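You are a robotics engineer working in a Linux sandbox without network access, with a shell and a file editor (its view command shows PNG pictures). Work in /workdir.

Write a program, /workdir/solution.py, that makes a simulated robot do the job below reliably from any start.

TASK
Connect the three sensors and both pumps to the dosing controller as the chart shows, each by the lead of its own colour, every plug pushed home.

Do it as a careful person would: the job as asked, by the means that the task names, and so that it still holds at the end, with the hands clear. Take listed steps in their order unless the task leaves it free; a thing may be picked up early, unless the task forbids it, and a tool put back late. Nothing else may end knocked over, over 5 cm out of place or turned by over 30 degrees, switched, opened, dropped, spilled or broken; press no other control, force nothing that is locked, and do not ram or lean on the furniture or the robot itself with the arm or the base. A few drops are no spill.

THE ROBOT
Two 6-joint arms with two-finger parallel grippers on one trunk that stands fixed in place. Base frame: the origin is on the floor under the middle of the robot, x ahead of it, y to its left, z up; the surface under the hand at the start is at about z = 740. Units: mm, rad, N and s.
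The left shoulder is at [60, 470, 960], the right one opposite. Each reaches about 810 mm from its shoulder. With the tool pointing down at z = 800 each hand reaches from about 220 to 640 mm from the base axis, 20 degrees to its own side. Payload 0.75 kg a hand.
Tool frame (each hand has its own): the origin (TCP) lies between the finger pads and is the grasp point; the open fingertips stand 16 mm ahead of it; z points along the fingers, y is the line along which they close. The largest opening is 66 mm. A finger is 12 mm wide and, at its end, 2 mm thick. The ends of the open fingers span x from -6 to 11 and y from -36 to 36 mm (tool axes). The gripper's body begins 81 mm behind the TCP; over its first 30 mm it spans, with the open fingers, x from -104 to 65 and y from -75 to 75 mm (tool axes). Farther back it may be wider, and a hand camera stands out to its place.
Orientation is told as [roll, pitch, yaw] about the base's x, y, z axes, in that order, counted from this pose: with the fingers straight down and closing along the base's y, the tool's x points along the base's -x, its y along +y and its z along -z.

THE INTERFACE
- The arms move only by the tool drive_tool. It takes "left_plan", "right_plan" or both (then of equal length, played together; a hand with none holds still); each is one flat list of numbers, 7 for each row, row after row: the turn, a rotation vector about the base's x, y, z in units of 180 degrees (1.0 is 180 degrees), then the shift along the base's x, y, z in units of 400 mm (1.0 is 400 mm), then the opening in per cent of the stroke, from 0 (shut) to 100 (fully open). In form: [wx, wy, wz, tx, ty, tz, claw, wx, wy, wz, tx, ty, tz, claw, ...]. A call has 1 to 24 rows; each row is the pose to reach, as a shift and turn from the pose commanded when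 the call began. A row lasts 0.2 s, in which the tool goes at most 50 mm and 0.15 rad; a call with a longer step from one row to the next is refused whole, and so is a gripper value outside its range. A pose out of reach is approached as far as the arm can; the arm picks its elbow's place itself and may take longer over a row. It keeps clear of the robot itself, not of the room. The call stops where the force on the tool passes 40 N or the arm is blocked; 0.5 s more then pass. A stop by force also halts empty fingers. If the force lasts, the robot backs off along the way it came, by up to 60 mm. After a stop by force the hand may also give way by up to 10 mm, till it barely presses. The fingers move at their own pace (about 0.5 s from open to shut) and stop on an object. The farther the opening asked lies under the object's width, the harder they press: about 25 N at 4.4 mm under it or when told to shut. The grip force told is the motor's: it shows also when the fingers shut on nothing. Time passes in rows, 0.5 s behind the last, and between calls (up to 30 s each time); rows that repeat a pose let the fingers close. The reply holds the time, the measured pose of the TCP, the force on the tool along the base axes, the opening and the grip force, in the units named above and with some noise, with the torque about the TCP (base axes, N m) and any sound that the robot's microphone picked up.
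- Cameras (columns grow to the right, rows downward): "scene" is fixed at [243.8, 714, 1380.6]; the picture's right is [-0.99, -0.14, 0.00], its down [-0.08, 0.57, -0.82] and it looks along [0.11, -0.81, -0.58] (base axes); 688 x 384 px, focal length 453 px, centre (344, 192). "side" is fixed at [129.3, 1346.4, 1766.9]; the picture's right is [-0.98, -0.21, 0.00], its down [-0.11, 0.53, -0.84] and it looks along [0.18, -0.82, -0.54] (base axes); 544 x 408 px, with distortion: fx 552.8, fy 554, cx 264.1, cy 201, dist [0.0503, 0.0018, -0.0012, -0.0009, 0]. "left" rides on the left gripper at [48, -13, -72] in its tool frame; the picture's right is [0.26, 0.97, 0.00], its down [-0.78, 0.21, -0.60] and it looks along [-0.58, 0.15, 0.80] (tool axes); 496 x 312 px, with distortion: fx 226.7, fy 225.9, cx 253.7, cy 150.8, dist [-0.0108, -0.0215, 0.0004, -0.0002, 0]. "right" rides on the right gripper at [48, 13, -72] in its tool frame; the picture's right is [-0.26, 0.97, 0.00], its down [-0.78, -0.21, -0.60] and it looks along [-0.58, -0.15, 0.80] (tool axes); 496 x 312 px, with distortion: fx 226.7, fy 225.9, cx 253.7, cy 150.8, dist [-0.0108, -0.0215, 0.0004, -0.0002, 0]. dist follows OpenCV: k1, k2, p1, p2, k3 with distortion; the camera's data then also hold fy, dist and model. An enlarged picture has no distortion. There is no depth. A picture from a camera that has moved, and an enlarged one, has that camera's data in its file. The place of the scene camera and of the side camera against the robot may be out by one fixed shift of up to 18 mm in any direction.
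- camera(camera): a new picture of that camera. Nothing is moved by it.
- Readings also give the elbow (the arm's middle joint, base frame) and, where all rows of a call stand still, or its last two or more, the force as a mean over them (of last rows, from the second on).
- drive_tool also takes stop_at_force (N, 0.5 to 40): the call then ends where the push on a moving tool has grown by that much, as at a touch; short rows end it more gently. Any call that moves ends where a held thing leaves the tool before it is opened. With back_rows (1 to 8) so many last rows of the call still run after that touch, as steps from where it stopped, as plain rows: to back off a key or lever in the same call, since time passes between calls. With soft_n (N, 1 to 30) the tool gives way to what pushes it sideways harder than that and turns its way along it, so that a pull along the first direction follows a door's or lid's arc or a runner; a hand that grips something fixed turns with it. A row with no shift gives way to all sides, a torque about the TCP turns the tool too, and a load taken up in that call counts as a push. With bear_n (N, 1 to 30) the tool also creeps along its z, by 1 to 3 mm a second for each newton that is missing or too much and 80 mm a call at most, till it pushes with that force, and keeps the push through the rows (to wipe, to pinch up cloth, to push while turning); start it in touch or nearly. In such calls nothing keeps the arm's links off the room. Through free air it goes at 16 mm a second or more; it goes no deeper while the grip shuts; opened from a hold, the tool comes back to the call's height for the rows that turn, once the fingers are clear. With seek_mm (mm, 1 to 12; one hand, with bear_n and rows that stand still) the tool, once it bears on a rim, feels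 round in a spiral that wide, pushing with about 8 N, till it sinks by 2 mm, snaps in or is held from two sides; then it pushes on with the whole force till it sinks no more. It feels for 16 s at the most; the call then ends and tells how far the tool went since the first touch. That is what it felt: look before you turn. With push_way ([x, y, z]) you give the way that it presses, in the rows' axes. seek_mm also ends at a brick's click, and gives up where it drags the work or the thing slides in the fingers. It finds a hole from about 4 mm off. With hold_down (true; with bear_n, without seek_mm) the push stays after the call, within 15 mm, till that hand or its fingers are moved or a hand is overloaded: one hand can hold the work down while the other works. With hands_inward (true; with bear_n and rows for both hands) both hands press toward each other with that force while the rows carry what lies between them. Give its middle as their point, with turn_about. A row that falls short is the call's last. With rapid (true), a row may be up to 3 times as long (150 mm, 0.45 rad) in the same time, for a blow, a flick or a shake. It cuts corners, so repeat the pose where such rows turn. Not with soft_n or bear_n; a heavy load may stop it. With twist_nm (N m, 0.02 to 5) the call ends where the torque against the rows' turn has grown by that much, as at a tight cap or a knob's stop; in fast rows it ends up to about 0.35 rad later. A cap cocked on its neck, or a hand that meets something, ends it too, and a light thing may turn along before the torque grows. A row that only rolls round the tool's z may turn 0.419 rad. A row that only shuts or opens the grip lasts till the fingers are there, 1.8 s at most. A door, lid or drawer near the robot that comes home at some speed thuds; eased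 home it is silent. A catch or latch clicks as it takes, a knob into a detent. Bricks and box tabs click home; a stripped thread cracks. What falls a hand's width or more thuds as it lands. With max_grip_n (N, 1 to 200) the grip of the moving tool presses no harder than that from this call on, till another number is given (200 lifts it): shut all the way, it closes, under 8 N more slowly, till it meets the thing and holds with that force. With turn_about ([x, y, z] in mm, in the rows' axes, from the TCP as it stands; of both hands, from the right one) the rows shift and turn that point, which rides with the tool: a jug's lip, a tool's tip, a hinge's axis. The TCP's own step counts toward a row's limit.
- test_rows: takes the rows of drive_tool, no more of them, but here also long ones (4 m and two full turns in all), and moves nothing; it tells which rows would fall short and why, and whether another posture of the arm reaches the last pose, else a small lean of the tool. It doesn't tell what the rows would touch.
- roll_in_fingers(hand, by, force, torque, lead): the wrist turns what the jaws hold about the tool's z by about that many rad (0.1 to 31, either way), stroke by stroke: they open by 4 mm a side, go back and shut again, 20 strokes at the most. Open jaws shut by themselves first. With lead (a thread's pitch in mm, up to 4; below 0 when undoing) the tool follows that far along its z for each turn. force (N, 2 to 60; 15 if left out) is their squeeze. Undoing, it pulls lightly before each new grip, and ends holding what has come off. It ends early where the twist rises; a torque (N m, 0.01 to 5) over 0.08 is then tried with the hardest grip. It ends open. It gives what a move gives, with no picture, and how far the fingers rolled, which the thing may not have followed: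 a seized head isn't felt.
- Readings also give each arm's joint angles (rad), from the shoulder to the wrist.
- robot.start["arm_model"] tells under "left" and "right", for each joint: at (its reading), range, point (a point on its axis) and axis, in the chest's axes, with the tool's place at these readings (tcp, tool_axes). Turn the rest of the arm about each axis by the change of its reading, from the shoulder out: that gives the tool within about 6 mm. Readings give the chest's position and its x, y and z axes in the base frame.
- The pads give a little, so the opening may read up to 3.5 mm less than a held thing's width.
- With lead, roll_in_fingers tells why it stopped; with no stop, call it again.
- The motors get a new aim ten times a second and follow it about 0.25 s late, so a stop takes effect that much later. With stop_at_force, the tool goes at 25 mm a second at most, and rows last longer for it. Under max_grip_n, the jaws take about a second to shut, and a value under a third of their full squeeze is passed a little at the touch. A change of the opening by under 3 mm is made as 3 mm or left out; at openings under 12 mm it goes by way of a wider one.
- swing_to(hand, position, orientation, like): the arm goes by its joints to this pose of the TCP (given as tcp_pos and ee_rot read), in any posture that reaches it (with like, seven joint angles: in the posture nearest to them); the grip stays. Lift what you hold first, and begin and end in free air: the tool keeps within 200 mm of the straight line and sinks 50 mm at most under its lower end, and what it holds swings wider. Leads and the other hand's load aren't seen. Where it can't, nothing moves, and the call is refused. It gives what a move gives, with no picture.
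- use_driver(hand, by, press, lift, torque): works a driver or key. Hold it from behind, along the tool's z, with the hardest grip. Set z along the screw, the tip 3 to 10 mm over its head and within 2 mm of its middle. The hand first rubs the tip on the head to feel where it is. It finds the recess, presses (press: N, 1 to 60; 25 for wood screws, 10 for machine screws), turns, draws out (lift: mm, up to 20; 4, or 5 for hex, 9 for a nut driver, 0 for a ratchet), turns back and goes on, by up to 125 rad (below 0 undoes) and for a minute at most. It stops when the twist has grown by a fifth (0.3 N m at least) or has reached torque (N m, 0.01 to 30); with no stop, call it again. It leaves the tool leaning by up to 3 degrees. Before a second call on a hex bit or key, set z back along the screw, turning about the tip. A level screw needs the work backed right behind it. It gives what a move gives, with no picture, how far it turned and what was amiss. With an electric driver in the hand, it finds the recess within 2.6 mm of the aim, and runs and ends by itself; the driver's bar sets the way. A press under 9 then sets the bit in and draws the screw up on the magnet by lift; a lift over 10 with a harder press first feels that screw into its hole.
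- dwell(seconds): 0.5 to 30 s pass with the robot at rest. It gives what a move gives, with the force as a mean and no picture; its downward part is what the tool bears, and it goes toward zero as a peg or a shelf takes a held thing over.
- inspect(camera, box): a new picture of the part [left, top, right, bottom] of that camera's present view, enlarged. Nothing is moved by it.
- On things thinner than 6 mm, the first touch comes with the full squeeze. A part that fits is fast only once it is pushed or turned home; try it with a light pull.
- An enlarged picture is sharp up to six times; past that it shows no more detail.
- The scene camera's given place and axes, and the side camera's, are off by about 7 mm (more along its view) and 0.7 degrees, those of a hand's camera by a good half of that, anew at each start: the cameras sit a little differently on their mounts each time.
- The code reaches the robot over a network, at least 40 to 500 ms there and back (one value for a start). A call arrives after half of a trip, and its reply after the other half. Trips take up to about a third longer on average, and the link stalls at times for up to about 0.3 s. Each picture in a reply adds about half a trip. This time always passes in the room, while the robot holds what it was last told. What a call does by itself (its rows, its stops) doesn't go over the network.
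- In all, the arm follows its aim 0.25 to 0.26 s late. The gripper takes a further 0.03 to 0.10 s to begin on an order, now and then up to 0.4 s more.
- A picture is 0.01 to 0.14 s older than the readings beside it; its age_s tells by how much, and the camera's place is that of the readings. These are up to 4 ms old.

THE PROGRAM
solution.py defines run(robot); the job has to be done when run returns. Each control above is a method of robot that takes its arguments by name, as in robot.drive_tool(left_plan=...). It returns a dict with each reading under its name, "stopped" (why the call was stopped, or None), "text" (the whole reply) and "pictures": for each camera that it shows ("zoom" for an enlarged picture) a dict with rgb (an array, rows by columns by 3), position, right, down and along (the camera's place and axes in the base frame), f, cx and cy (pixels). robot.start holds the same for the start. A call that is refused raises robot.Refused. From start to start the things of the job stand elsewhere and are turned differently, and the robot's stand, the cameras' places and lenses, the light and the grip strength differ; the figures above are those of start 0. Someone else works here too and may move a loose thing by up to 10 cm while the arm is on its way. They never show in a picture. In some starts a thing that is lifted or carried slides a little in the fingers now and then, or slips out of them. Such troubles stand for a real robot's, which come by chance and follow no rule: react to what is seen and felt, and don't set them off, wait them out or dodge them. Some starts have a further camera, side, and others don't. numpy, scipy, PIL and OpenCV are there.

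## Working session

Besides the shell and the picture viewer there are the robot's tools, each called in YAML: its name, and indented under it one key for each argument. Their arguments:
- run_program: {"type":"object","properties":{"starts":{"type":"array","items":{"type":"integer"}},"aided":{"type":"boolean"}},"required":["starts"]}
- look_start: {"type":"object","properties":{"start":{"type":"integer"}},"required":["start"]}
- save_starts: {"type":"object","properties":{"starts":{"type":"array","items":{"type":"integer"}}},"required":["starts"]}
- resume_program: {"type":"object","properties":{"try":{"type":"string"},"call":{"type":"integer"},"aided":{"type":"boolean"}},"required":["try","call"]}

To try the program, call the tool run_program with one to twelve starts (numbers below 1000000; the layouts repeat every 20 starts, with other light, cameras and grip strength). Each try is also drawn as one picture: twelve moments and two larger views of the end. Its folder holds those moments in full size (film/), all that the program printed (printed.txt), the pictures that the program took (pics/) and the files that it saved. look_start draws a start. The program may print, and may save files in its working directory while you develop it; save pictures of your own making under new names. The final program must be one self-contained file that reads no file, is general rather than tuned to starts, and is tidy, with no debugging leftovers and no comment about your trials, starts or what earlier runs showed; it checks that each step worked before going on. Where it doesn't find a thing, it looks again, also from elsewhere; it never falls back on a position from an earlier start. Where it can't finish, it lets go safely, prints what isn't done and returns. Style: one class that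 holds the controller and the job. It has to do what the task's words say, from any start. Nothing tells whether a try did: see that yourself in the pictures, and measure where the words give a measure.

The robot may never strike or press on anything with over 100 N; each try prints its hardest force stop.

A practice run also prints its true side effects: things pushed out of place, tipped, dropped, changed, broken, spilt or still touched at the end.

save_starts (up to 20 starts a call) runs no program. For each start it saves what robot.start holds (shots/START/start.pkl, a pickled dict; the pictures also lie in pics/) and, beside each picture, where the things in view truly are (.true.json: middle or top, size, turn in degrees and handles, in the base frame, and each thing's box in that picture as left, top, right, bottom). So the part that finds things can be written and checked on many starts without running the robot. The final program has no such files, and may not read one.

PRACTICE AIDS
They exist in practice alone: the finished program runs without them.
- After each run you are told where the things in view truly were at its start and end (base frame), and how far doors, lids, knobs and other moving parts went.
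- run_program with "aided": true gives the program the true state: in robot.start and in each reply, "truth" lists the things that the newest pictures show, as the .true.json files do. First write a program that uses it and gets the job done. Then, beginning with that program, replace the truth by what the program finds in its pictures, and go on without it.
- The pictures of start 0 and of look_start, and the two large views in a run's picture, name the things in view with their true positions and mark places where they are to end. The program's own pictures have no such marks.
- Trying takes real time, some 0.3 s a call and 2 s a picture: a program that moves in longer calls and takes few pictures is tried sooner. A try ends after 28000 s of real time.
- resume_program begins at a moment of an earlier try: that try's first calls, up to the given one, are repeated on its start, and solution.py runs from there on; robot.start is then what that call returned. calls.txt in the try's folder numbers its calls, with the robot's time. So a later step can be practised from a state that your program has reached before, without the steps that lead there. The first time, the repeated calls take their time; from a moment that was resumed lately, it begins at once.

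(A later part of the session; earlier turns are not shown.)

```bash
cd /workdir; sed -n 1,390p src/c_job.py
```

```text
    def travel(self, arm, tool, stride=35.0):
        """Goes to a pose, with the other arm out of the way."""
        for other in self.arms.values():
            if other is not arm:
                self.park(other)
        arm.working = True
        self.go_round(arm, tool, stride)

    def go_round(self, arm, tool, stride):
        """Goes to a pose, by way of higher poses if the straight way is too near to things."""
        start, points = self.true_tool(arm), self.outline(arm, arm.opening)
        enough = min(15, self.clearance(start, points) - 2, self.clearance(tool, points) - 2)
        routes = []
        for lift in (0, 30, 60, 100, 140):
            via = [self.stepped_back(arm, end, min(start[2, 3], tool[2, 3]) + lift) for end in (start, tool)] if lift else []
            postures = [arm.joints] + [backward(arm, waypoint) for waypoint in via + [tool]]
            if any(joints is None for joints in postures):
                continue
            gap = min(self.clearance(row, points) for first, last in zip(postures, postures[1:])
                      for row in self.path_between(arm, first, last, 20))
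            routes.append((gap, -lift, via))
            if gap >= enough:
                break
        if not routes or max(routes)[0] < enough - 8:
            raise RuntimeError("there is no clear way to a pose")
        self.move(arm, tool, stride, max(routes)[2], may_spin=True)

    def stepped_back(self, arm, tool, height):
        """The pose raised to at least this height, drawn toward the open table and kept in reach."""
        lift = max(0, height - tool[2, 3])
        inward = np.clip(((STAND_FRONT + self.row()[0, 3]) / 2 - tool[0, 3]) / 300, -0.3, 0.3)
        tool = pose(lift * (Z + inward * X)) @ tool
        wrist = carried(tool, -Z * WRIST) - arm.points[1]
        return pose(-wrist * max(0, 1 - (FULL_STRETCH - 12) / np.linalg.norm(wrist))) @ tool

    def park(self, arm):
        if arm.working:
            self.go_round(arm, hand((250, 380 * arm.side, 1000), yaw=-25 * arm.side), 35.0)
            arm.working = False

    # ------------------------------------------------------------ judging poses

    def outline(self, arm, opening):
        """The hand's points, with those of the plug that it holds."""
        if arm.held is None:
            return hand_points(opening)
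        plug = carried(arm.held, np.outer((-24, 0, 14, 28), X))
        return np.vstack([hand_points(2 * HALF_WIDTH), np.c_[plug, (4, 8, 8, 3)]])

    def clearance(self, tool, points):
        """How far the hand keeps from the devices, the chart, the table, the stand and the plugged plugs."""
        if not self.row_found:
            return np.inf
        x, y, z = carried(inverse(self.row()) @ tool, points[:, :3]).T
        gaps = [np.max([-x, z - DEVICE_TOP, np.abs(y) - ROW_HALF_LENGTH], axis=0),
                np.maximum(CHART_BEHIND - x, z - CHART_TOP),
                z + SOCKET_HEIGHT + 12 * (points[:, 2] > -20),
                stand_gap(carried(tool, points[:, :3])) - 4]
        gaps += [np.linalg.norm([np.minimum(x + 45, 0), y - SOCKETS[key], z], axis=0) - 9 for key in self.plugged]
        return np.min(gaps - points[:, 3])

    def strain(self, arm, tool, points):
        """How awkward a pose is for the arm and how tight for the hand; infinite if it is not to be had."""
        stretch = np.linalg.norm(carried(tool, -Z * WRIST) - arm.points[1])
        joints = backward(arm, tool) if stretch < FULL_STRETCH - 12 else None
        if joints is None or joints[4] < 0.2 or np.any(np.abs(joints - arm.middle) > arm.travel - JOINT_MARGIN):
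            return np.inf
        gap = self.clearance(tool, points)
        if tool[0, 3] < STAND_FRONT + 150:
            as_sent = raised(forward(arm, joints - self.unknowns[arm.slots][:6]), -7)
            gap = min(gap, stand_gap(carried(as_sent, points[:, :3])).min() - KEEP_OFF)
        if gap < 1:
            return np.inf
        excess = (stretch - 520) / 35, (0.5 - joints[4]) / 0.2, (abs(joints[5]) - 2.5) / 0.25, (10 - gap) / 6
        return np.sum(np.maximum(0, excess) ** 2)

    def aimed(self, arm, point, distance, lean, tilt, yaw):
        """The pose from which the camera sees a point clear of the fingers."""
        tool = hand(lean=lean, tilt=tilt, yaw=yaw)
        sight = arm.mount[:3, 3] + distance * np.array([-0.33, 0.08 * arm.side, 0.94])
        return pose(point - carried(tool, sight)) @ tool

    def seated(self, socket, colour, roll, depth):
        """The pose of a plug whose tip is this deep in a socket."""
        return socket @ pose(X * (depth - HALF_LENGTH - PIN[colour]), roll=roll * DEG)

    def best_roll(self, arm, key, held):
        """The easiest roll about the socket's axis for putting a held plug in: (cost, roll)."""
        socket, points, choices = self.socket(key), hand_points(30), []
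        for roll in range(-40, 41, 10):
            home, before = (self.seated(socket, key[0], roll, depth) @ inverse(held) for depth in (PIN[key[0]], -30))
            cost = self.strain(arm, home, points) + self.strain(arm, raised(before, 20), points) / 4
            choices.append((cost + (roll / 25) ** 2, roll))
        return min(choices)

    def go_to_see(self, point, distance, stances):
        """Goes to the easiest stance (cost, arm, tilt, yaw) that has a point in view; gives its arm."""
        choices = []
        for cost, arm, tilt, yaw in stances:
            tool = self.aimed(arm, point, distance, 0, tilt, yaw)
            choices.append((cost + self.strain(arm, tool, hand_points(arm.opening)) + (not arm.working), arm, tool))
        cost, arm, tool = cheapest(choices)
        if cost == np.inf:
            return None
        self.travel(arm, tool)
        return arm

    # ------------------------------------------------------------ finding the devices

    def calibrate(self, arm):
        """Finds the camera's place on the hand, the row of sockets, and the errors of the arm."""
        views = []
        for x, y, z in ((300, 200, 920), (280, 100, 940), (260, 300, 900), (320, 160, 980), (240, 180, 900)):
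            self.travel(arm, hand((x, y * arm.side, z)))
            views.append(self.look_at(arm, (8, 0, 15), 2.0))
            if len(views) > 1 and self.calibrate_mount(arm, views):
                break
        for x, y, yaw in ((540, 60, -10), (480, -40, -30), (580, 200, 0), (460, 140, -20), (620, 20, -20)):
            if self.row_found:
                break
            self.travel(arm, self.aimed(arm, (x, y * arm.side, TABLE + SOCKET_HEIGHT), 320, 0, 30, yaw * arm.side))
            self.sight_rings(self.look_at(arm, (20, 0, 15), 1.2), rough=True)
        if not self.row_found:
            raise RuntimeError("the sockets were not found")
        sightings = 0
        for y, distance, lean, tilt, yaw in ((70, 230, 0, 32, -25), (240, 200, 15, 30, 15), (120, 190, -20, 22, -5),
                                             (40, 200, 10, 35, -45), (250, 250, 0, 25, -15), (180, 260, 0, 35, 0)):
            tool = self.aimed(arm, carried(self.row(), Y * y * arm.side), distance, lean * arm.side, tilt,
                              yaw * arm.side + heading(self.row()) / DEG)
            if sightings < 4 and self.strain(arm, tool, hand_points(STROKE)) < np.inf:
                self.travel(arm, tool)
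                sightings += bool(self.sight_rings(self.look_at(arm, (20, 0, 15), 1.2), rough=True))

    # ------------------------------------------------------------ finding the plugs

    def open_sockets(self, colour):
        return [key for key in SOCKETS if key[0] == colour and key not in self.plugged]

    @staticmethod
    def in_clear_view(view, points):
        """Whether points lie well within the picture, and clear of the fingers."""
        x, _, z = ((points - view.camera[:3, 3]) @ view.tool[:3, :3]).T
        return in_picture(view, project(view, points), 12) & (-x < 0.5 * z)

    def note_plugs(self, view):
        """Brings the list of loose plugs up to date with a view of the table."""
        cords, eye = cords_in(view), view.camera[:3, 3]
        for colour in HUE:
            seated = [carried(self.socket(key), -X * 16) for key in self.plugged if key[0] == colour]

            def wanted(place):
                x, y, _ = carried(inverse(self.row()), place)
                sight = (place - eye) / np.linalg.norm(place - eye)
                return ((x < -4 or abs(y) > ROW_HALF_LENGTH) and np.linalg.norm(place - eye) < 480
                        and all(np.linalg.norm(np.cross(sight, plug - eye)) > 18 for plug in seated))

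            count = len(self.open_sockets(colour))
            found = plugs_in(view, colour, wanted) if count else []
            for plug in found:
                plug.fresh = bool(self.in_clear_view(view, plug.pose[:3, 3]))
                note_room(view, cords, plug)
            kept = [plug for plug in self.loose if plug.colour == colour
                    and not self.in_clear_view(view, plug.pose[:3, 3])]
            for plug in found:
                twins = [old for old in kept if np.linalg.norm(old.pose[:3, 3] - plug.pose[:3, 3]) < 15]
                if plug.fresh or not any(old.fresh for old in twins):
                    kept = [old for old in kept if not any(old is twin for twin in twins)] + [plug]
            kept.sort(key=lambda plug: -plug.quality - 0.15 * plug.fresh)
            self.loose = [plug for plug in self.loose if plug.colour != colour] + kept[:count]
        view.cords = cords
        self.table_views = [view] + self.table_views[:7]

    def overlook(self, place, yaw, distance, arms):
        """Looks down on a place on the table from the easiest pose that is turned about this way."""
        arm = self.go_to_see(place, distance, [((turn / 90) ** 2 + (tilt + 10) / 30, arm, tilt, yaw / DEG + turn)
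                                               for arm in arms for turn in range(-180, 180, 20)
                                               for tilt in (-10, 5, 20)])
        if arm:
            self.note_plugs(self.look(arm))

    def search(self, colours, thorough):
        """Looks over the table until the plugs of these colours, or at least one of them, are known."""
        missing = sum(len(self.open_sockets(colour)) for colour in colours)
        side = 1 if sum(SOCKETS[colour, "device"] for colour in colours) > 0 else -1
        x, y, _ = self.row()[:3, 3]
        places = [(x - 170, y + along * side, -90 * side) for along in (50, 170, -60, 290)]
        if thorough:
            places += [(x - back, y + along * side, 0) for back in (70, 200, 320) for along in (100, 330, -130)]
            places += [(x - 170, y + along * side, -90 * side) for along in (420, -200, -340)]
        for x, y, yaw in places:
            if sum(plug.colour in colours for plug in self.loose) >= (1 if thorough else missing):
                return
            self.overlook(np.array([max(x, STAND_FRONT + 50), y, TABLE]), (yaw + 55 * side * self.vain_searches) * DEG,
                          290 - 20 * self.vain_searches, self.arms.values())
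        self.vain_searches += thorough and not self.loose

    # ------------------------------------------------------------ choosing what to do next

    def socket_for(self, plug):
        """A free socket for a plug; of two plugs, each gets the one that leaves the lead uncrossed."""
        keys = sorted(self.open_sockets(plug.colour), key=SOCKETS.get)
        others = [other for other in self.loose if other.colour == plug.colour and other is not plug]
        if len(keys) == 1 or not others:
            return max(keys, key=lambda key: key[1] == "device")
        left = plug.pose[:3, 1] + others[0].pose[:3, 1]
        return keys[int(left @ (plug.pose[:3, 3] - others[0].pose[:3, 3]) > 0)]

    def plan_for(self, plug):
        """The best hand and grip for a plug; a grip that can't put it in may still serve to move it."""
        key, flat = self.socket_for(plug), pose(plug.pose[:3, 3], yaw=heading(plug.pose))
        roll, pitch, _ = rotation_vector(flat[:3, :3].T @ plug.pose[:3, :3]) / DEG
        points = hand_points(plug.opening)
        best = Record(cost=np.inf, plug=plug, key=key, arm=None)
        for arm, tilt in itertools.product(self.arms.values(), (22, 17, 27, 12, 32, 2, -12)):
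            cost, lean = min((self.strain(arm, flat @ grip_on_plug(lean, tilt, plug.shift), points)
                              + ((lean - roll / 2) / 12) ** 2, lean) for lean in (0, 8, -8, 16, -16, 24, -24, 32, -32))
            cost += min(((tilt + pitch - 22) / 12) ** 2, 3) + 0.5 * (not arm.working)
            cost += 2 * sum(self.failed_grips.count((key, arm.name, tilt + near)) for near in (-5, 0, 5))
            if cost < best.cost:
                held = inverse(grip_on_plug(0, tilt + pitch - 3, plug.shift + 3))
                cost += min(10, self.best_roll(arm, key, held)[0])
            if cost < best.cost:
                best = Record(cost=cost, plug=plug, key=key, arm=arm, lean=lean, tilt=tilt)
        return best

    def choose(self):
        """The next plug: one that lies clear, near the devices, and hasn't given trouble."""
        def cost(plan):
            plug = plan.plug
            distance = -carried(inverse(self.row()), plug.pose[:3, 3])[0]
            return (0.15 * min(plan.cost, 50) + 3 * plug.crowding + 5 * plug.covered + 4 * (1 - plug.quality)
                    + distance / 30 + self.setbacks[plug.colour] ** 2 - 0.5 * plug.fresh
                    + 2 * bool(plan.arm and not plan.arm.working))

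        self.loose = [plug for plug in self.loose if self.open_sockets(plug.colour)]
        for _ in range(12):
            if not self.loose:
                self.search([colour for colour in HUE if self.open_sockets(colour)], thorough=True)
            if not self.loose:
                break
            plan = min(map(self.plan_for, self.loose), key=cost)
            plug = plan.plug
            if plug.fresh:
                return plan
            self.forget(plug)
            self.overlook(plug.pose[:3, 3], heading(plug.pose), 220, [plan.arm] if plan.arm else self.arms.values())
        raise RuntimeError("no loose plug was seen clearly")

    def forget(self, plug):
        self.loose = [other for other in self.loose if other is not plug]

    # ------------------------------------------------------------ picking a plug up

    @staticmethod
    def above(plan, height):
        """The pose of the planned grip, drawn back along the fingers' lean to this height."""
        flat = pose(plan.plug.pose[:3, 3], yaw=heading(plan.plug.pose))
        flat[2, 3] = max(flat[2, 3] - 0.5, TABLE + 5.5)
        lift = pose(rotation(X * plan.lean * DEG) @ Z * height)
        return flat @ lift @ grip_on_plug(plan.lean, plan.tilt, plan.plug.shift)

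    def close_look(self, plan):
        """Goes to just above a plug and looks at it again; tells whether it still points the same way."""
        arm, plug = plan.arm, plan.plug
        arm.opening = 32
        self.travel(arm, self.above(plan, 48))
        view = self.look_at(arm, carried(inverse(self.true_tool(arm)), plug.pose[:3, 3]), 1.8)
        found = plugs_in(view, plug.colour, lambda place: np.linalg.norm(place - plug.pose[:3, 3]) < 25)
        seen = min((seen for seen in found if seen.pose[:3, 0] @ plug.pose[:3, 0] > 0.9), default=None,
                   key=lambda seen: np.linalg.norm(seen.pose[:3, 3] - plug.pose[:3, 3]))
        if seen is None or seen.quality < 0.6:
            standing = standing_plug(view, plug)
            seen = standing if standing.quality > 0.75 else seen
        if seen is None:
            plug.fresh = False
            raise RuntimeError("the plug is no longer where it was")
        same_way = seen.pose[:3, 0] @ plug.pose[:3, 0] > 0.9
        plug.pose, plug.eye = seen.pose, seen.eye
        note_room(view, cords_in(view), plug)
        return same_way

    def pick(self, plan, picky):
        """Grips a plug and lifts it; if picky, it lets go again, and gives False, where it catches another lead."""
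        arm, plug = plan.arm, plan.plug
        arm.opening = plug.opening
        self.lower(arm, lambda height: self.above(plan, height))
        width = self.set_opening(arm, 0)
        if not NARROWEST_GRIP < width < WIDEST_GRIP:
            raise RuntimeError(f"the fingers hold {width} mm, not a plug")
        held = squeezed(inverse(self.true_tool(arm)) @ plug.pose, width)
        if picky and other_lead_caught(self.look_at(arm, held[:3, 3], 3.0), plug.colour, held, width):
            self.release(arm)
            return False
        arm.held = held
        self.forget(plug)
        clear = self.above(plan, 25)
        self.move(arm, self.stepped_back(arm, clear, clear[2, 3] + 45), 12, via=[clear])
        self.measure_held(arm, plug.colour, self.look_at(arm, arm.held[:3, 3], 3.0))
        self.snags[plug.colour] = 0
        return True

    def lower(self, arm, above):
        """Brings the open fingers down round a thing; `above` gives the pose at each height over it."""
        self.move(arm, above(30))
        self.servo(arm, above(16), 2.5, tries=3)
        self.unsettle()
        self.move(arm, above(7), 6)
        blocked = self.miss(arm, above(7))[2] < -5 and self.force(arm)[2] > 20
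        for _ in range(0 if blocked else 2):
            self.move(arm, above(0), 6)
            if self.force(arm)[2] > 11 or np.linalg.norm(self.miss(arm, above(0))) < 2:
                break
        short = np.linalg.norm(self.miss(arm, above(0)))
        if self.force(arm)[2] > 15:
            self.ease_off(arm)
        if short > 7:
            raise RuntimeError("something is in the way of the fingers")

    def unsettle(self):
        """Marks all loose plugs as possibly moved."""
        for plug in self.loose:
            plug.fresh = False

    def measure_held(self, arm, colour, view):
        """Finds how the plug sits between the fingers, where it may have slid and turned."""
        if self.width(arm) < NARROWEST_GRIP:
            raise RuntimeError("the plug has slipped out")
        guess = view.tool @ squeezed(arm.held, self.width(arm))
        plug, quality = fit_plug(view, colour, guess, (3, 1.2, 3, 0.03 + askew(self.width(arm)) / 3, 0.12, 0.03))
        to_beat = quality + 0.08
        for x, z, pitch in grid((0, -6, 6), (0, -4), (0, -0.25, 0.25, -0.5, 0.5)):
            if quality > 0.68:
                break
            other, agreement = fit_plug(view, colour, guess @ pose((x, 0, z), pitch=pitch), (3, 1.2, 3, 0.15, 0.12, 0.03))
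            if agreement > max(quality, to_beat):
                plug, quality = other, agreement
        if quality < 0.45:
            raise RuntimeError("the plug can't be made out between the fingers")
        arm.held = inverse(view.tool) @ plug

    def tug(self, plug):
        """Draws a plug that is covered or hard to get at into the open by its cord."""
        self.snags[plug.colour] = 0
        self.tugs[plug.colour, len(self.open_sockets(plug.colour))] += 1
        self.overlook(carried(plug.pose, -X * 100), heading(plug.pose), 270, self.arms.values())
        view, points, choices = self.table_views[0], hand_points(18), []
        for length, place in cord_behind(view, plug):
            beside = carried(place, grid((-8, 0, 8), (-12, -9, -6, 6, 9, 12), (0,)))
            trouble = (20 * sampled(view.cords, project(view, beside)[None]).mean() + length / 40
                       + 2 * sum(np.linalg.norm(place[:3, 3] - tried) < 25 for tried in self.tugged_at))
            for arm, turn, lean in itertools.product(self.arms.values(), (0, np.pi), (0, 8, -8)):
                tool = raised(place, 2) @ pose(yaw=turn) @ grip_on_plug(lean, 0, 0)
                cost = self.strain(arm, tool, points) + trouble + abs(lean) / 8 + (not arm.working)
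                choices.append((cost, arm, tool, place, length))
        cost, arm, tool, place, length = cheapest(choices or [[np.inf] * 5])
        if cost == np.inf:
            raise RuntimeError("the cord can't be gripped")
        self.tugged_at.append(place[:3, 3])
        goal = self.tug_goal(arm, plug, tool, length)
        arm.opening = 18
        self.travel(arm, raised(tool, 55))
        shift = cord_shift(view, self.look_at(arm, (0, 0, 50), 1.6), plug.colour, place)
        tool = pose(shift - Z * min(shift[2], 7)) @ tool
        self.lower(arm, lambda height: raised(tool, height))
        if not self.pinch_cord(arm):
            self.set_opening(arm, 18)
            tool = raised(tool, 22)
            self.servo(arm, tool, 2.5)
            if not self.pinch_cord(arm):
                raise RuntimeError("the fingers missed the cord")
        self.move(arm, raised(goal, 8), 15, via=[raised(tool, 15), raised(goal, 15)])
        self.release(arm)

    def pinch_cord(self, arm):
        """Holds a cord with about half the full squeeze; tells whether there is one."""
        self.set_opening(arm, CORD_WIDTH - 3.6)
        return self.reply[arm.name + "_grasp_force"] > 2

    def tug_goal(self, arm, plug, tool, length):
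        """Where to take a cord that is gripped this far from its plug, without straining its other end."""
        def openness(place):
            return min(place[0] - STAND_FRONT, -carried(inverse(self.row()), place)[0], 100)

        start, points, choices = plug.pose[:3, 3], hand_points(30), [(np.inf, None)]
        anchors = [carried(self.socket(key), -X * 40) for key in self.plugged if key[0] == plug.colour]
        for shift in grid(range(-210, 211, 30), range(-210, 211, 30), (0,)):
            goal = pose(shift) @ tool
            way = (goal[:3, 3] - start) * [1, 1, 0]
            distance = np.linalg.norm(way)
```

```bash
cd /workdir; sed -n 390,765p src/c_job.py
```

```text
            distance = np.linalg.norm(way)
            drawn = distance - length
            if drawn < 90 and all(np.linalg.norm(goal[:3, 3] - anchor) < CORD_LENGTH - length for anchor in anchors):
                end = pose(start + way / max(distance, 1) * max(drawn, 25), yaw=np.arctan2(-way[1], -way[0]))
                gain = openness(end[:3, 3]) + min(drawn, 70) / 2 - 60 * self.clutter(end)
                choices.append((self.strain(arm, raised(goal, 8), points) * 3 + np.linalg.norm(shift) / 7 - gain, goal))
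        cost, goal = cheapest(choices)
        if cost == np.inf:
            raise RuntimeError("there is no room to draw the cord")
        return goal

    # ------------------------------------------------------------ putting a plug in

    def sight_socket(self, arm, key):
        """Looks at the held plug and its socket together; gives the socket's pose as the arm knows it."""
        view = self.look_at(arm, carried(arm.held, X * 4), 2.7)
        self.sight_rings(view, learn=False)
        self.measure_held(arm, key[0], view)
        return self.true_tool(arm, view.joints) @ inverse(view.tool) @ self.socket(key)

    def tip_of(self, arm, target):
        """Where the tip of the held plug is in the frame of the socket that it is to go into."""
        return carried(inverse(target.socket) @ self.true_tool(arm) @ arm.held, X * (HALF_LENGTH + PIN[target.colour]))

    def holding(self, arm, target, tip):
        """The tool's pose that puts the tip of the held plug at this place in the socket's frame."""
        return self.seated(target.socket @ pose(tip), target.colour, target.roll, 0) @ inverse(arm.held)

    def press(self, arm, target, tip, force, guided):
        """Goes toward a place and presses along the pin.

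        Each joint is led ahead by what it will yield to the force and, when the hole guides
        the pin, by the friction that it meets on the straight way in.
        """
        tool = self.holding(arm, target, tip)
        start = self.joints_for(arm, pose(-3 * target.socket[:3, 0]) @ tool) if guided else arm.joints
        command, _ = self.command_for(arm, self.joints_for(arm, tool), start)
        point = arm.held @ pose(X * (HALF_LENGTH + PIN[target.colour]))
        levers = jacobian(lambda joints: forward(arm, joints) @ point, arm.joints)[:3]
        command += levers.T @ target.socket[:3, 0] * force / self.STIFFNESS
        path = self.path_between(arm, arm.command, command, 2.5)[-12:]
        self.drive(arm, path + path[-1:])
        if self.width(arm) < NARROWEST_GRIP:
            raise RuntimeError("the plug has slipped out")

    def push_home(self, arm, target, aim):
        """Feels the pin into its hole and pushes it on, ever harder; tells whether it clicked home."""
        home, stalls, stops, tip = PIN[target.colour], 0, 0, self.tip_of(arm, target)
        self.clicked = False
        for _ in range(18):
            depth, off = tip[0], tip[1:] - aim
            if depth < 1.2:
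                push = (3.5 + 2 * stalls, *(aim - 0.5 * off * bool(stalls))), 0, False
            elif depth < 3.5 and stalls % 2 and np.linalg.norm(off) > 0.7:
                push = (depth + 2, *(aim - 0.5 * off)), 3, False
            elif depth < home - 5.5:
                push = (depth + 3, *(aim + 0.4 * off)), 6 + 4 * stalls, True
            else:
                push = (depth + 1.5, *(aim + 0.8 * off)), 13 + 4 * stalls, True
            self.press(arm, target, *push)
            tip = self.tip_of(arm, target)
            if self.clicked:
                self.seat(arm, target)
                return True
            gain = tip[0] - depth
            stalls = 0 if gain > 2.5 else stalls + (gain < 1)
            stops += bool(self.reply["stopped"])
            patience = 2 if stops > 1 or tip[0] > home + 0.5 else np.interp(tip[0], (1.2, 3.5), (2, 5))
            if (gain < 1 and stalls > patience) or np.linalg.norm(tip[1:] - aim) > 4:
                break
            if gain < 1 and stalls == 2 and tip[0] > 4:
                self.rock(arm, target)
        return False

    def rock(self, arm, target):
        """Rocks a plug that binds in its hole, so that it settles between the fingers."""
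        pivot, tool = target.socket @ pose(X * 3), self.holding(arm, target, self.tip_of(arm, target))
        for pitch in (4, -4, 0):
            self.move(arm, pivot @ pose(pitch=pitch * DEG) @ inverse(pivot) @ tool)

    def seat(self, arm, target):
        """Pushes a plug that is past its catch on, until it bears firmly on the socket."""
        for force in (12, 15, 18, 21):
            depth, *off = self.tip_of(arm, target)
            self.press(arm, target, (depth + 1, *np.multiply(0.8, off)), force, True)
            firm = force >= 18 or -self.force(arm) @ target.socket[:3, 0] > 22
            if self.reply["stopped"] or (firm and self.tip_of(arm, target)[0] - depth < 0.6):
                break

    def line_up(self, arm, key, target, aim):
        """Brings the pin to just before its hole, looking again while the plug shifts in the fingers."""
        for _ in range(4):
            for depth in (-17, -8):
                self.move(arm, self.holding(arm, target, (depth, *aim)))
            held = arm.held
            target.socket = self.sight_socket(arm, key)
            if np.linalg.norm(change_between(held, arm.held) * [1, 1, 1, 30, 30, 30]) < 3.5:
                break
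            cost, target.roll = self.best_roll(arm, key, arm.held)
            if cost == np.inf:
                raise RuntimeError("the plug has turned too far in the fingers")
        self.move(arm, self.holding(arm, target, (-2.5, *aim)))

    def shed_cord(self, arm, target):
        """Draws the plug back and points its pin down, so that a cord that lies across the pin slides off."""
        points, choices = self.outline(arm, 0), []
        for back, height, pitch in grid((80, 120, 160, 200), (50, 80), (60, 45, 30)):
            tool = target.socket @ pose((-back, 0, height), pitch=pitch * DEG) @ inverse(arm.held)
            choices.append((self.strain(arm, tool, points) + (back - height) / 60 - pitch / 8, tool))
        cost, tool = cheapest(choices)
        self.move(arm, self.holding(arm, target, (-45, 0, 20)), 15)
        if cost < np.inf:
            self.travel(arm, tool, 20)

    def insert(self, arm, key, roll):
        """Brings the held plug to a socket and pushes it home."""
        target = Record(socket=self.socket(key), colour=key[0], roll=roll)
        for aims in ([(0, 0.3)], [(0, 0.3), (0.8, 1.0)], [(0, 0.3), (-0.8, -0.6)]):
            self.travel(arm, self.holding(arm, target, (-42, 0, 30)), 20)
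            self.sight_rings(self.look_at(arm, (0, 0, 15), 1.4))
            target.socket = self.socket(key)
            self.move(arm, self.holding(arm, target, (-26, 0, 3)), 15)
            for aim in np.array(aims):
                self.line_up(arm, key, target, aim)
                home = self.push_home(arm, target, aim)
                self.ease_off(arm)
                if home:
                    self.plugged[key] = target.roll
                    return
                self.draw_out(arm, target)
            self.shed_cord(arm, target)
        raise RuntimeError("the plug does not go in")

    def draw_out(self, arm, target):
        self.move(arm, self.holding(arm, target, (-10, *self.tip_of(arm, target)[1:])), 4)

    def ease_off(self, arm):
        """Takes the push off the arm, where it stands."""
        self.drive(arm, self.path_between(arm, arm.command, arm.joints + arm.lag[:, 0], 8.0)[-20:])

    def release(self, arm):
        """Opens the fingers and draws them straight back."""
        self.set_opening(arm, 30)
        arm.held = None
        clear = self.true_tool(arm) @ pose(-Z * 30)
        self.move(arm, self.stepped_back(arm, clear, clear[2, 3] + 25), 15, via=[clear])

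    def connect(self, plan):
        """Takes a plug to its socket, unless it has to be freed or gripped anew first."""
        self.snags[plan.plug.colour] += 1
        if not self.close_look(plan):
            plan = self.plan_for(plan.plug)
            if plan.arm is None or not self.close_look(plan):
                raise RuntimeError("the plug does not lie as it seemed to")
        arm, key, plug = plan.arm, plan.key, plan.plug
        picky = self.tugs[plug.colour, len(self.open_sockets(plug.colour))] < 3
        if (picky and plug.covered) or not self.pick(plan, picky):
            self.tug(plug)
            return
        cost, roll = self.best_roll(arm, key, arm.held)
        if cost > 10:
            self.lay_down(arm, key)
            return
        self.insert(arm, key, roll)
        self.release(arm)
        gap = self.gap_seen(arm, key)
        if gap is not None and gap > GAP_WANTED:
            self.check(key)

    # ------------------------------------------------------------ making sure that a plug is home

    def gap_seen(self, arm, key):
        """How far a plug stands out of its socket: infinite if the socket is empty, None if unclear."""
        view = self.look_at(arm, carried(inverse(self.true_tool(arm)) @ self.socket(key), -X * 8), 2.2)
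        ring = self.sight_rings(view).get(key, 0)
        socket, fits = self.socket(key), []
        front = grid((HALF_LENGTH,), (-HALF_WIDTH, HALF_WIDTH), (-HALF_WIDTH, HALF_WIDTH))
        for yaw in (0, 0.17, -0.17):
            home = self.seated(socket @ pose(X * 5, yaw=yaw), key[0], self.plugged.get(key, 0), PIN[key[0]] - 5)
            for back, roll in itertools.product((0, 5, 10), (0, 0.5, -0.5)):
                guess = home @ pose(-X * back, roll=roll)
                plug, quality = fit_plug(view, key[0], guess, (3, 0.5, 0.5, 0.2, 0.02, 0.02))
                gap = -carried(inverse(socket) @ plug, front)[:, 0].min()
                fits.append((quality - back / 100 - abs(yaw) / 2, gap))
            if max(fits)[0] > 0.6:
                break
        quality, gap = max(fits)
        if ring and quality > 0.42:
            return gap
        return np.inf if ring > 40 else None

    def gap_of(self, key):
        """Looks at a plug, from other sides if need be; one that stays unclear counts as a little out."""
        for turn in (0, 40, -40):
            arm = self.go_to_see(self.socket(key)[:3, 3], 165,
                                 [(abs(aside) / 20 + abs(tilt - 22) / 10, arm, tilt, turn + aside)
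                                  for arm in self.arms.values() for tilt in (22, 32, 12) for aside in (0, 20, -20)])
            gap = self.gap_seen(arm, key) if arm else None
            if gap is not None:
                return gap
        return 2 * GAP_ALLOWED

    def put_right(self, key, gap, anew):
        """Takes hold of a plug in its socket and pushes it on, or draws it out and puts it in anew."""
        grips = [(arm, inverse(grip_on_plug(0, tilt, 0))) for arm in self.arms.values() for tilt in (22, 12, 32)]
        cost, roll, arm, held = cheapest([(*self.best_roll(arm, key, held), arm, held) for arm, held in grips])
        if cost == np.inf:
            raise RuntimeError("the plug can't be reached")
        depth = PIN[key[0]] - gap

        def above(height):
            return self.seated(self.socket(key), key[0], roll, depth) @ inverse(held) @ pose(-Z * height)

        arm.opening = 28
        self.travel(arm, above(48))
        self.sight_rings(self.look_at(arm, (0, 0, 50), 1.6))
        self.lower(arm, above)
        if self.set_opening(arm, 0) < NARROWEST_GRIP:
            del self.plugged[key]
            raise RuntimeError("the plug is not in its socket")
        arm.held, self.plugged[key] = held, roll
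        target = Record(socket=self.socket(key), colour=key[0], roll=roll)
        target.socket = target.socket @ pose(self.tip_of(arm, target) - X * depth)
        if anew:
            self.draw_out(arm, target)
            del self.plugged[key]
            self.shed_cord(arm, target)
            self.insert(arm, key, roll)
        elif gap < 3:
            self.seat(arm, target)
        else:
            self.push_home(arm, target, np.zeros(2))
        self.ease_off(arm)
        self.release(arm)

    def check(self, key):
        """Makes sure that a plug is home, by a push or by plugging it anew; tells whether it was so."""
        for anew in (False, True):
            gap = self.gap_of(key)
            if gap == np.inf:
                self.plugged.pop(key, None)
                break
            self.plugged.setdefault(key, 0)
            if gap <= (GAP_ALLOWED if key in self.pushed_again else GAP_WANTED):
                return not anew
            self.pushed_again.add(key)
            self.put_right(key, gap, anew)
        return False

    # ------------------------------------------------------------ putting a plug aside

    def clutter(self, place):
        """The share of the table round a plug's pose that leads covered when it was last seen."""
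        points = carried(place, grid(range(-24, 29, 4), range(-24, 25, 4), (-4,)))
        shares = np.full(len(points), 0.1)
        for view in self.table_views[::-1]:
            seen = self.in_clear_view(view, points)
            shares[seen] = sampled(view.cords, project(view, points)[None])[0][seen]
        return shares.mean()

    def lay_down(self, arm, key):
        """Lays the held plug on a free place from which it can be taken to its socket."""
        grip = grip_on_plug(0, 22, 0)
        taker = min(self.arms.values(), key=lambda other: self.best_roll(other, key, inverse(grip))[0])
        points, choices = hand_points(30), []
        for back, along, yaw in grid((100, 130, 160, 200, 240), range(-150, 151, 30), range(-90, 91, 30)):
            place = self.socket(key) @ pose((-back, along, 7 - SOCKET_HEIGHT), yaw=yaw * DEG)
            cost = self.strain(arm, place @ inverse(arm.held), points) + self.strain(taker, place @ grip, points)
            if cost < np.inf:
                choices.append((cost + 30 * self.clutter(place) + (back + abs(along) + abs(yaw)) / 150, place))
        if not choices:
            raise RuntimeError("there is no place to lay the plug down")
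        place = cheapest(choices)[1]
        tool = place @ inverse(arm.held)
        self.travel(arm, raised(tool, 55), 20)
        self.move(arm, raised(tool, 12), 15)
        self.move(arm, raised(tool, 1), 6)
        self.release(arm)
        self.expect_plug(key[0], place)

    def expect_plug(self, colour, place):
        self.loose.append(Record(colour=colour, pose=place, quality=0.8, fresh=False, covered=False,
                                 crowding=0, shift=0, opening=28))

    def put_back(self, arm, key):
        """Draws the held plug away from the sockets and lays it down."""
        tool = self.true_tool(arm)
        back = 20 * self.row()[:3, 0] * (carried(inverse(self.row()), tool[:3, 3])[0] > -70)
        self.move(arm, self.stepped_back(arm, pose(-back) @ tool, 815), 10, via=[pose(-back) @ tool])
        self.lay_down(arm, key)

    def note_lost(self, key, place):
        """A plug that left the fingers is sought below this place; near its socket, that is checked first."""
        self.expect_plug(key[0], pose((*place[:2, 3], TABLE + 7), yaw=heading(place)))
        if np.linalg.norm(place[:3, 3] - self.socket(key)[:3, 3]) < 45:
            self.plugged[key] = 0

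    def let_go(self, key):
        """After a step that failed: puts down whatever a hand holds, and lifts the hand clear."""
        self.unsettle()
        for arm in self.arms.values():
            if arm.held is not None and key not in self.plugged:
                if self.width(arm) > NARROWEST_GRIP and self.attempt(self.put_back, arm, key):
                    continue
                if arm.held is not None:
                    self.note_lost(key, self.true_tool(arm) @ arm.held)
            if arm.opening < CORD_WIDTH or self.true_tool(arm)[2, 3] < TABLE + 65:
                self.attempt(self.release, arm)

    # ------------------------------------------------------------ the job

    def attempt(self, step, *arguments):
        """Runs a step; gives False, and prints why, if it goes wrong."""
        try:
            return step(*arguments) is not False
        except (RuntimeError, ValueError, self.robot.Refused) as trouble:
            print(f"{step.__name__.replace('_', ' ')}: {trouble}")
            return False

    def prepare(self, first):
        """Calibrates each arm, and has it look for the leads of the devices on its side."""
        for side in (first, -first):
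            self.calibrate(next(arm for arm in self.arms.values() if arm.side == side))
            self.search([colour for colour in HUE if SOCKETS[colour, "device"] * side > 0], thorough=False)

    def next_plug(self):
        """Connects one more plug, or at least brings one to a better place."""
        plan = self.choose()
        if plan.arm is None or self.snags[plan.plug.colour] > 1:
            self.setbacks[plan.plug.colour] += 0.5
            worked = self.attempt(self.tug, plan.plug)
        else:
            worked = self.attempt(self.connect, plan)
            self.failed_grips += [(plan.key, plan.arm.name, plan.tilt)] * (not worked)
        if not worked:
            self.setbacks[plan.plug.colour] += 1
            self.let_go(plan.key)
            if plan.key in self.plugged:
                self.was_home(plan.key)

    def was_home(self, key):
        home = self.attempt(self.check, key)
        if not home:
            self.let_go(key)
        return home

    def check_all(self):
        """Looks at every socket; gives those whose plugs were not home."""
        side = 1 if self.arms["left"].working else -1
        return [key for key in sorted(SOCKETS, key=lambda key: -side * SOCKETS[key]) if not self.was_home(key)]

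    def work(self):
        """Connects the plugs and looks them over, until all are home; gives those that are not."""
        steps, doubtful = 0, []
        for turn in range(5):
            while len(self.plugged) < len(SOCKETS) and steps < 45 and self.vain_searches <= turn and self.jolts < 15:
                steps += 1
                self.attempt(self.next_plug)
            doubtful = self.check_all()
            if not doubtful or self.jolts >= 15:
                break
        return doubtful

    def run(self):
        ready = any(self.attempt(self.prepare, first) for first in (1, -1, 1, -1))
        left = self.work() if ready else list(SOCKETS)
        for arm in self.arms.values():
            self.attempt(self.park, arm)
        for colour, end in left:
            print(f"not done: the {colour} lead is not home in the {DEVICE[colour] if end == 'device' else end}")
        if not left:
            print("all ten plugs are home")


def run(robot):
    Wiring(robot).run()
```

```bash
cd /workdir; for s in 137 139 141 143 148 151; do echo == $s; grep -n -E "40|stop|ROCK" runs/044_start$s/dbg.txt | grep -i -E "stop|ROCK|force" | cut -c1-220 | head -12; done
```

```text
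== 137
60: ROCK c57
117:  !! c106 t133.0 ['stopped in row 1 (left hand): the force on the tool passed its limit at 40 N (the readings are from after the stop); the commanded pose is now the measured one']
138: ROCK c124
271: ROCK c241
346: ROCK c305
425: ROCK c373
== 139
93: ROCK c85
132:  !! c119 t156.6 ['heard: snap', 'stopped in row 3 (left hand): the force on the tool passed its limit at 40 N (the readings are from after the stop); the commanded pose is now the measured one']
134:  !! c120 t159.1 ['stopped in row 9 (left hand): the force on the tool passed its limit at 40 N (the readings are from after the stop); the commanded pose is now the measured one']
169: ROCK c150
210: ROCK c185
270: ROCK c242
455: ROCK c404
== 141
167:  !! c153 t255.2 ['stopped in row 2 (left hand): the force on the tool passed its limit at 40 N (the readings are from after the stop); the commanded pose is now the measured one']
215: ROCK c193
219:  !! c197 t329.8 ['heard: snap', 'stopped in row 11 (left hand): the force on the tool passed its limit at 40 N (the readings are from after the stop); the commanded pose is now the measured one']
374: ROCK c332
== 143
93: ROCK c85
173: ROCK c154
282: ROCK c248
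323: ROCK c283
404: ROCK c353
445:  !! c389 t586.2 ['stopped in row 2 (left hand): the force on the tool passed its limit at 40 N (the readings are from after the stop); the commanded pose is now the measured one']
447: ROCK c389
451:  !! c393 t593.2 ['stopped in row 12 (left hand): the force on the tool passed its limit at 40 N (the readings are from after the stop); the commanded pose is now the measured one']
== 148
59: ROCK c56
119: ROCK c108
164: ROCK c146
169:  !! c151 t197.4 ['stopped in row 4 (left hand): the force on the tool passed its limit at 40 N (the readings are from after the stop); the commanded pose is now the measured one']
171:  !! c152 t200.5 ['stopped in row 12 (left hand): the force on the tool passed its limit at 40 N (the readings are from after the stop); the commanded pose is now the measured one']
193: ROCK c169
197:  !! c173 t229.7 ['stopped in row 11 (left hand): the force on the tool passed its limit at 40 N (the readings are from after the stop); the commanded pose is now the measured one']
200:  !! c175 t233.8 ['stopped in row 2 (left hand): the force on the tool passed its limit at 40 N (the readings are from after the stop); the commanded pose is now the measured one']
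247: ROCK c214
330: ROCK c286
375: ROCK c325
416: ROCK c360
== 151
96: ROCK c92
102:  !! c97 t170.4 ['stopped in row 4 (right hand): the force on the tool passed its limit at 40 N (the readings are from after the stop); the commanded pose is now the measured one']
139: ROCK c128
215: ROCK c193
322: ROCK c286
363: ROCK c321
402: ROCK c355
475: ROCK c419
482: ROCK c425
488:  !! c430 t723.2 ['stopped in row 6 (left hand): the force on the tool passed its limit at 40 N (the readings are from after the stop); the commanded pose is now the measured one']
```

```bash
cd /workdir; grep -n -E "^c(1[2-8][0-9]) " runs/044_start148/dbg.txt | cut -c1-200 | head -90
```

```text
(no output)
```

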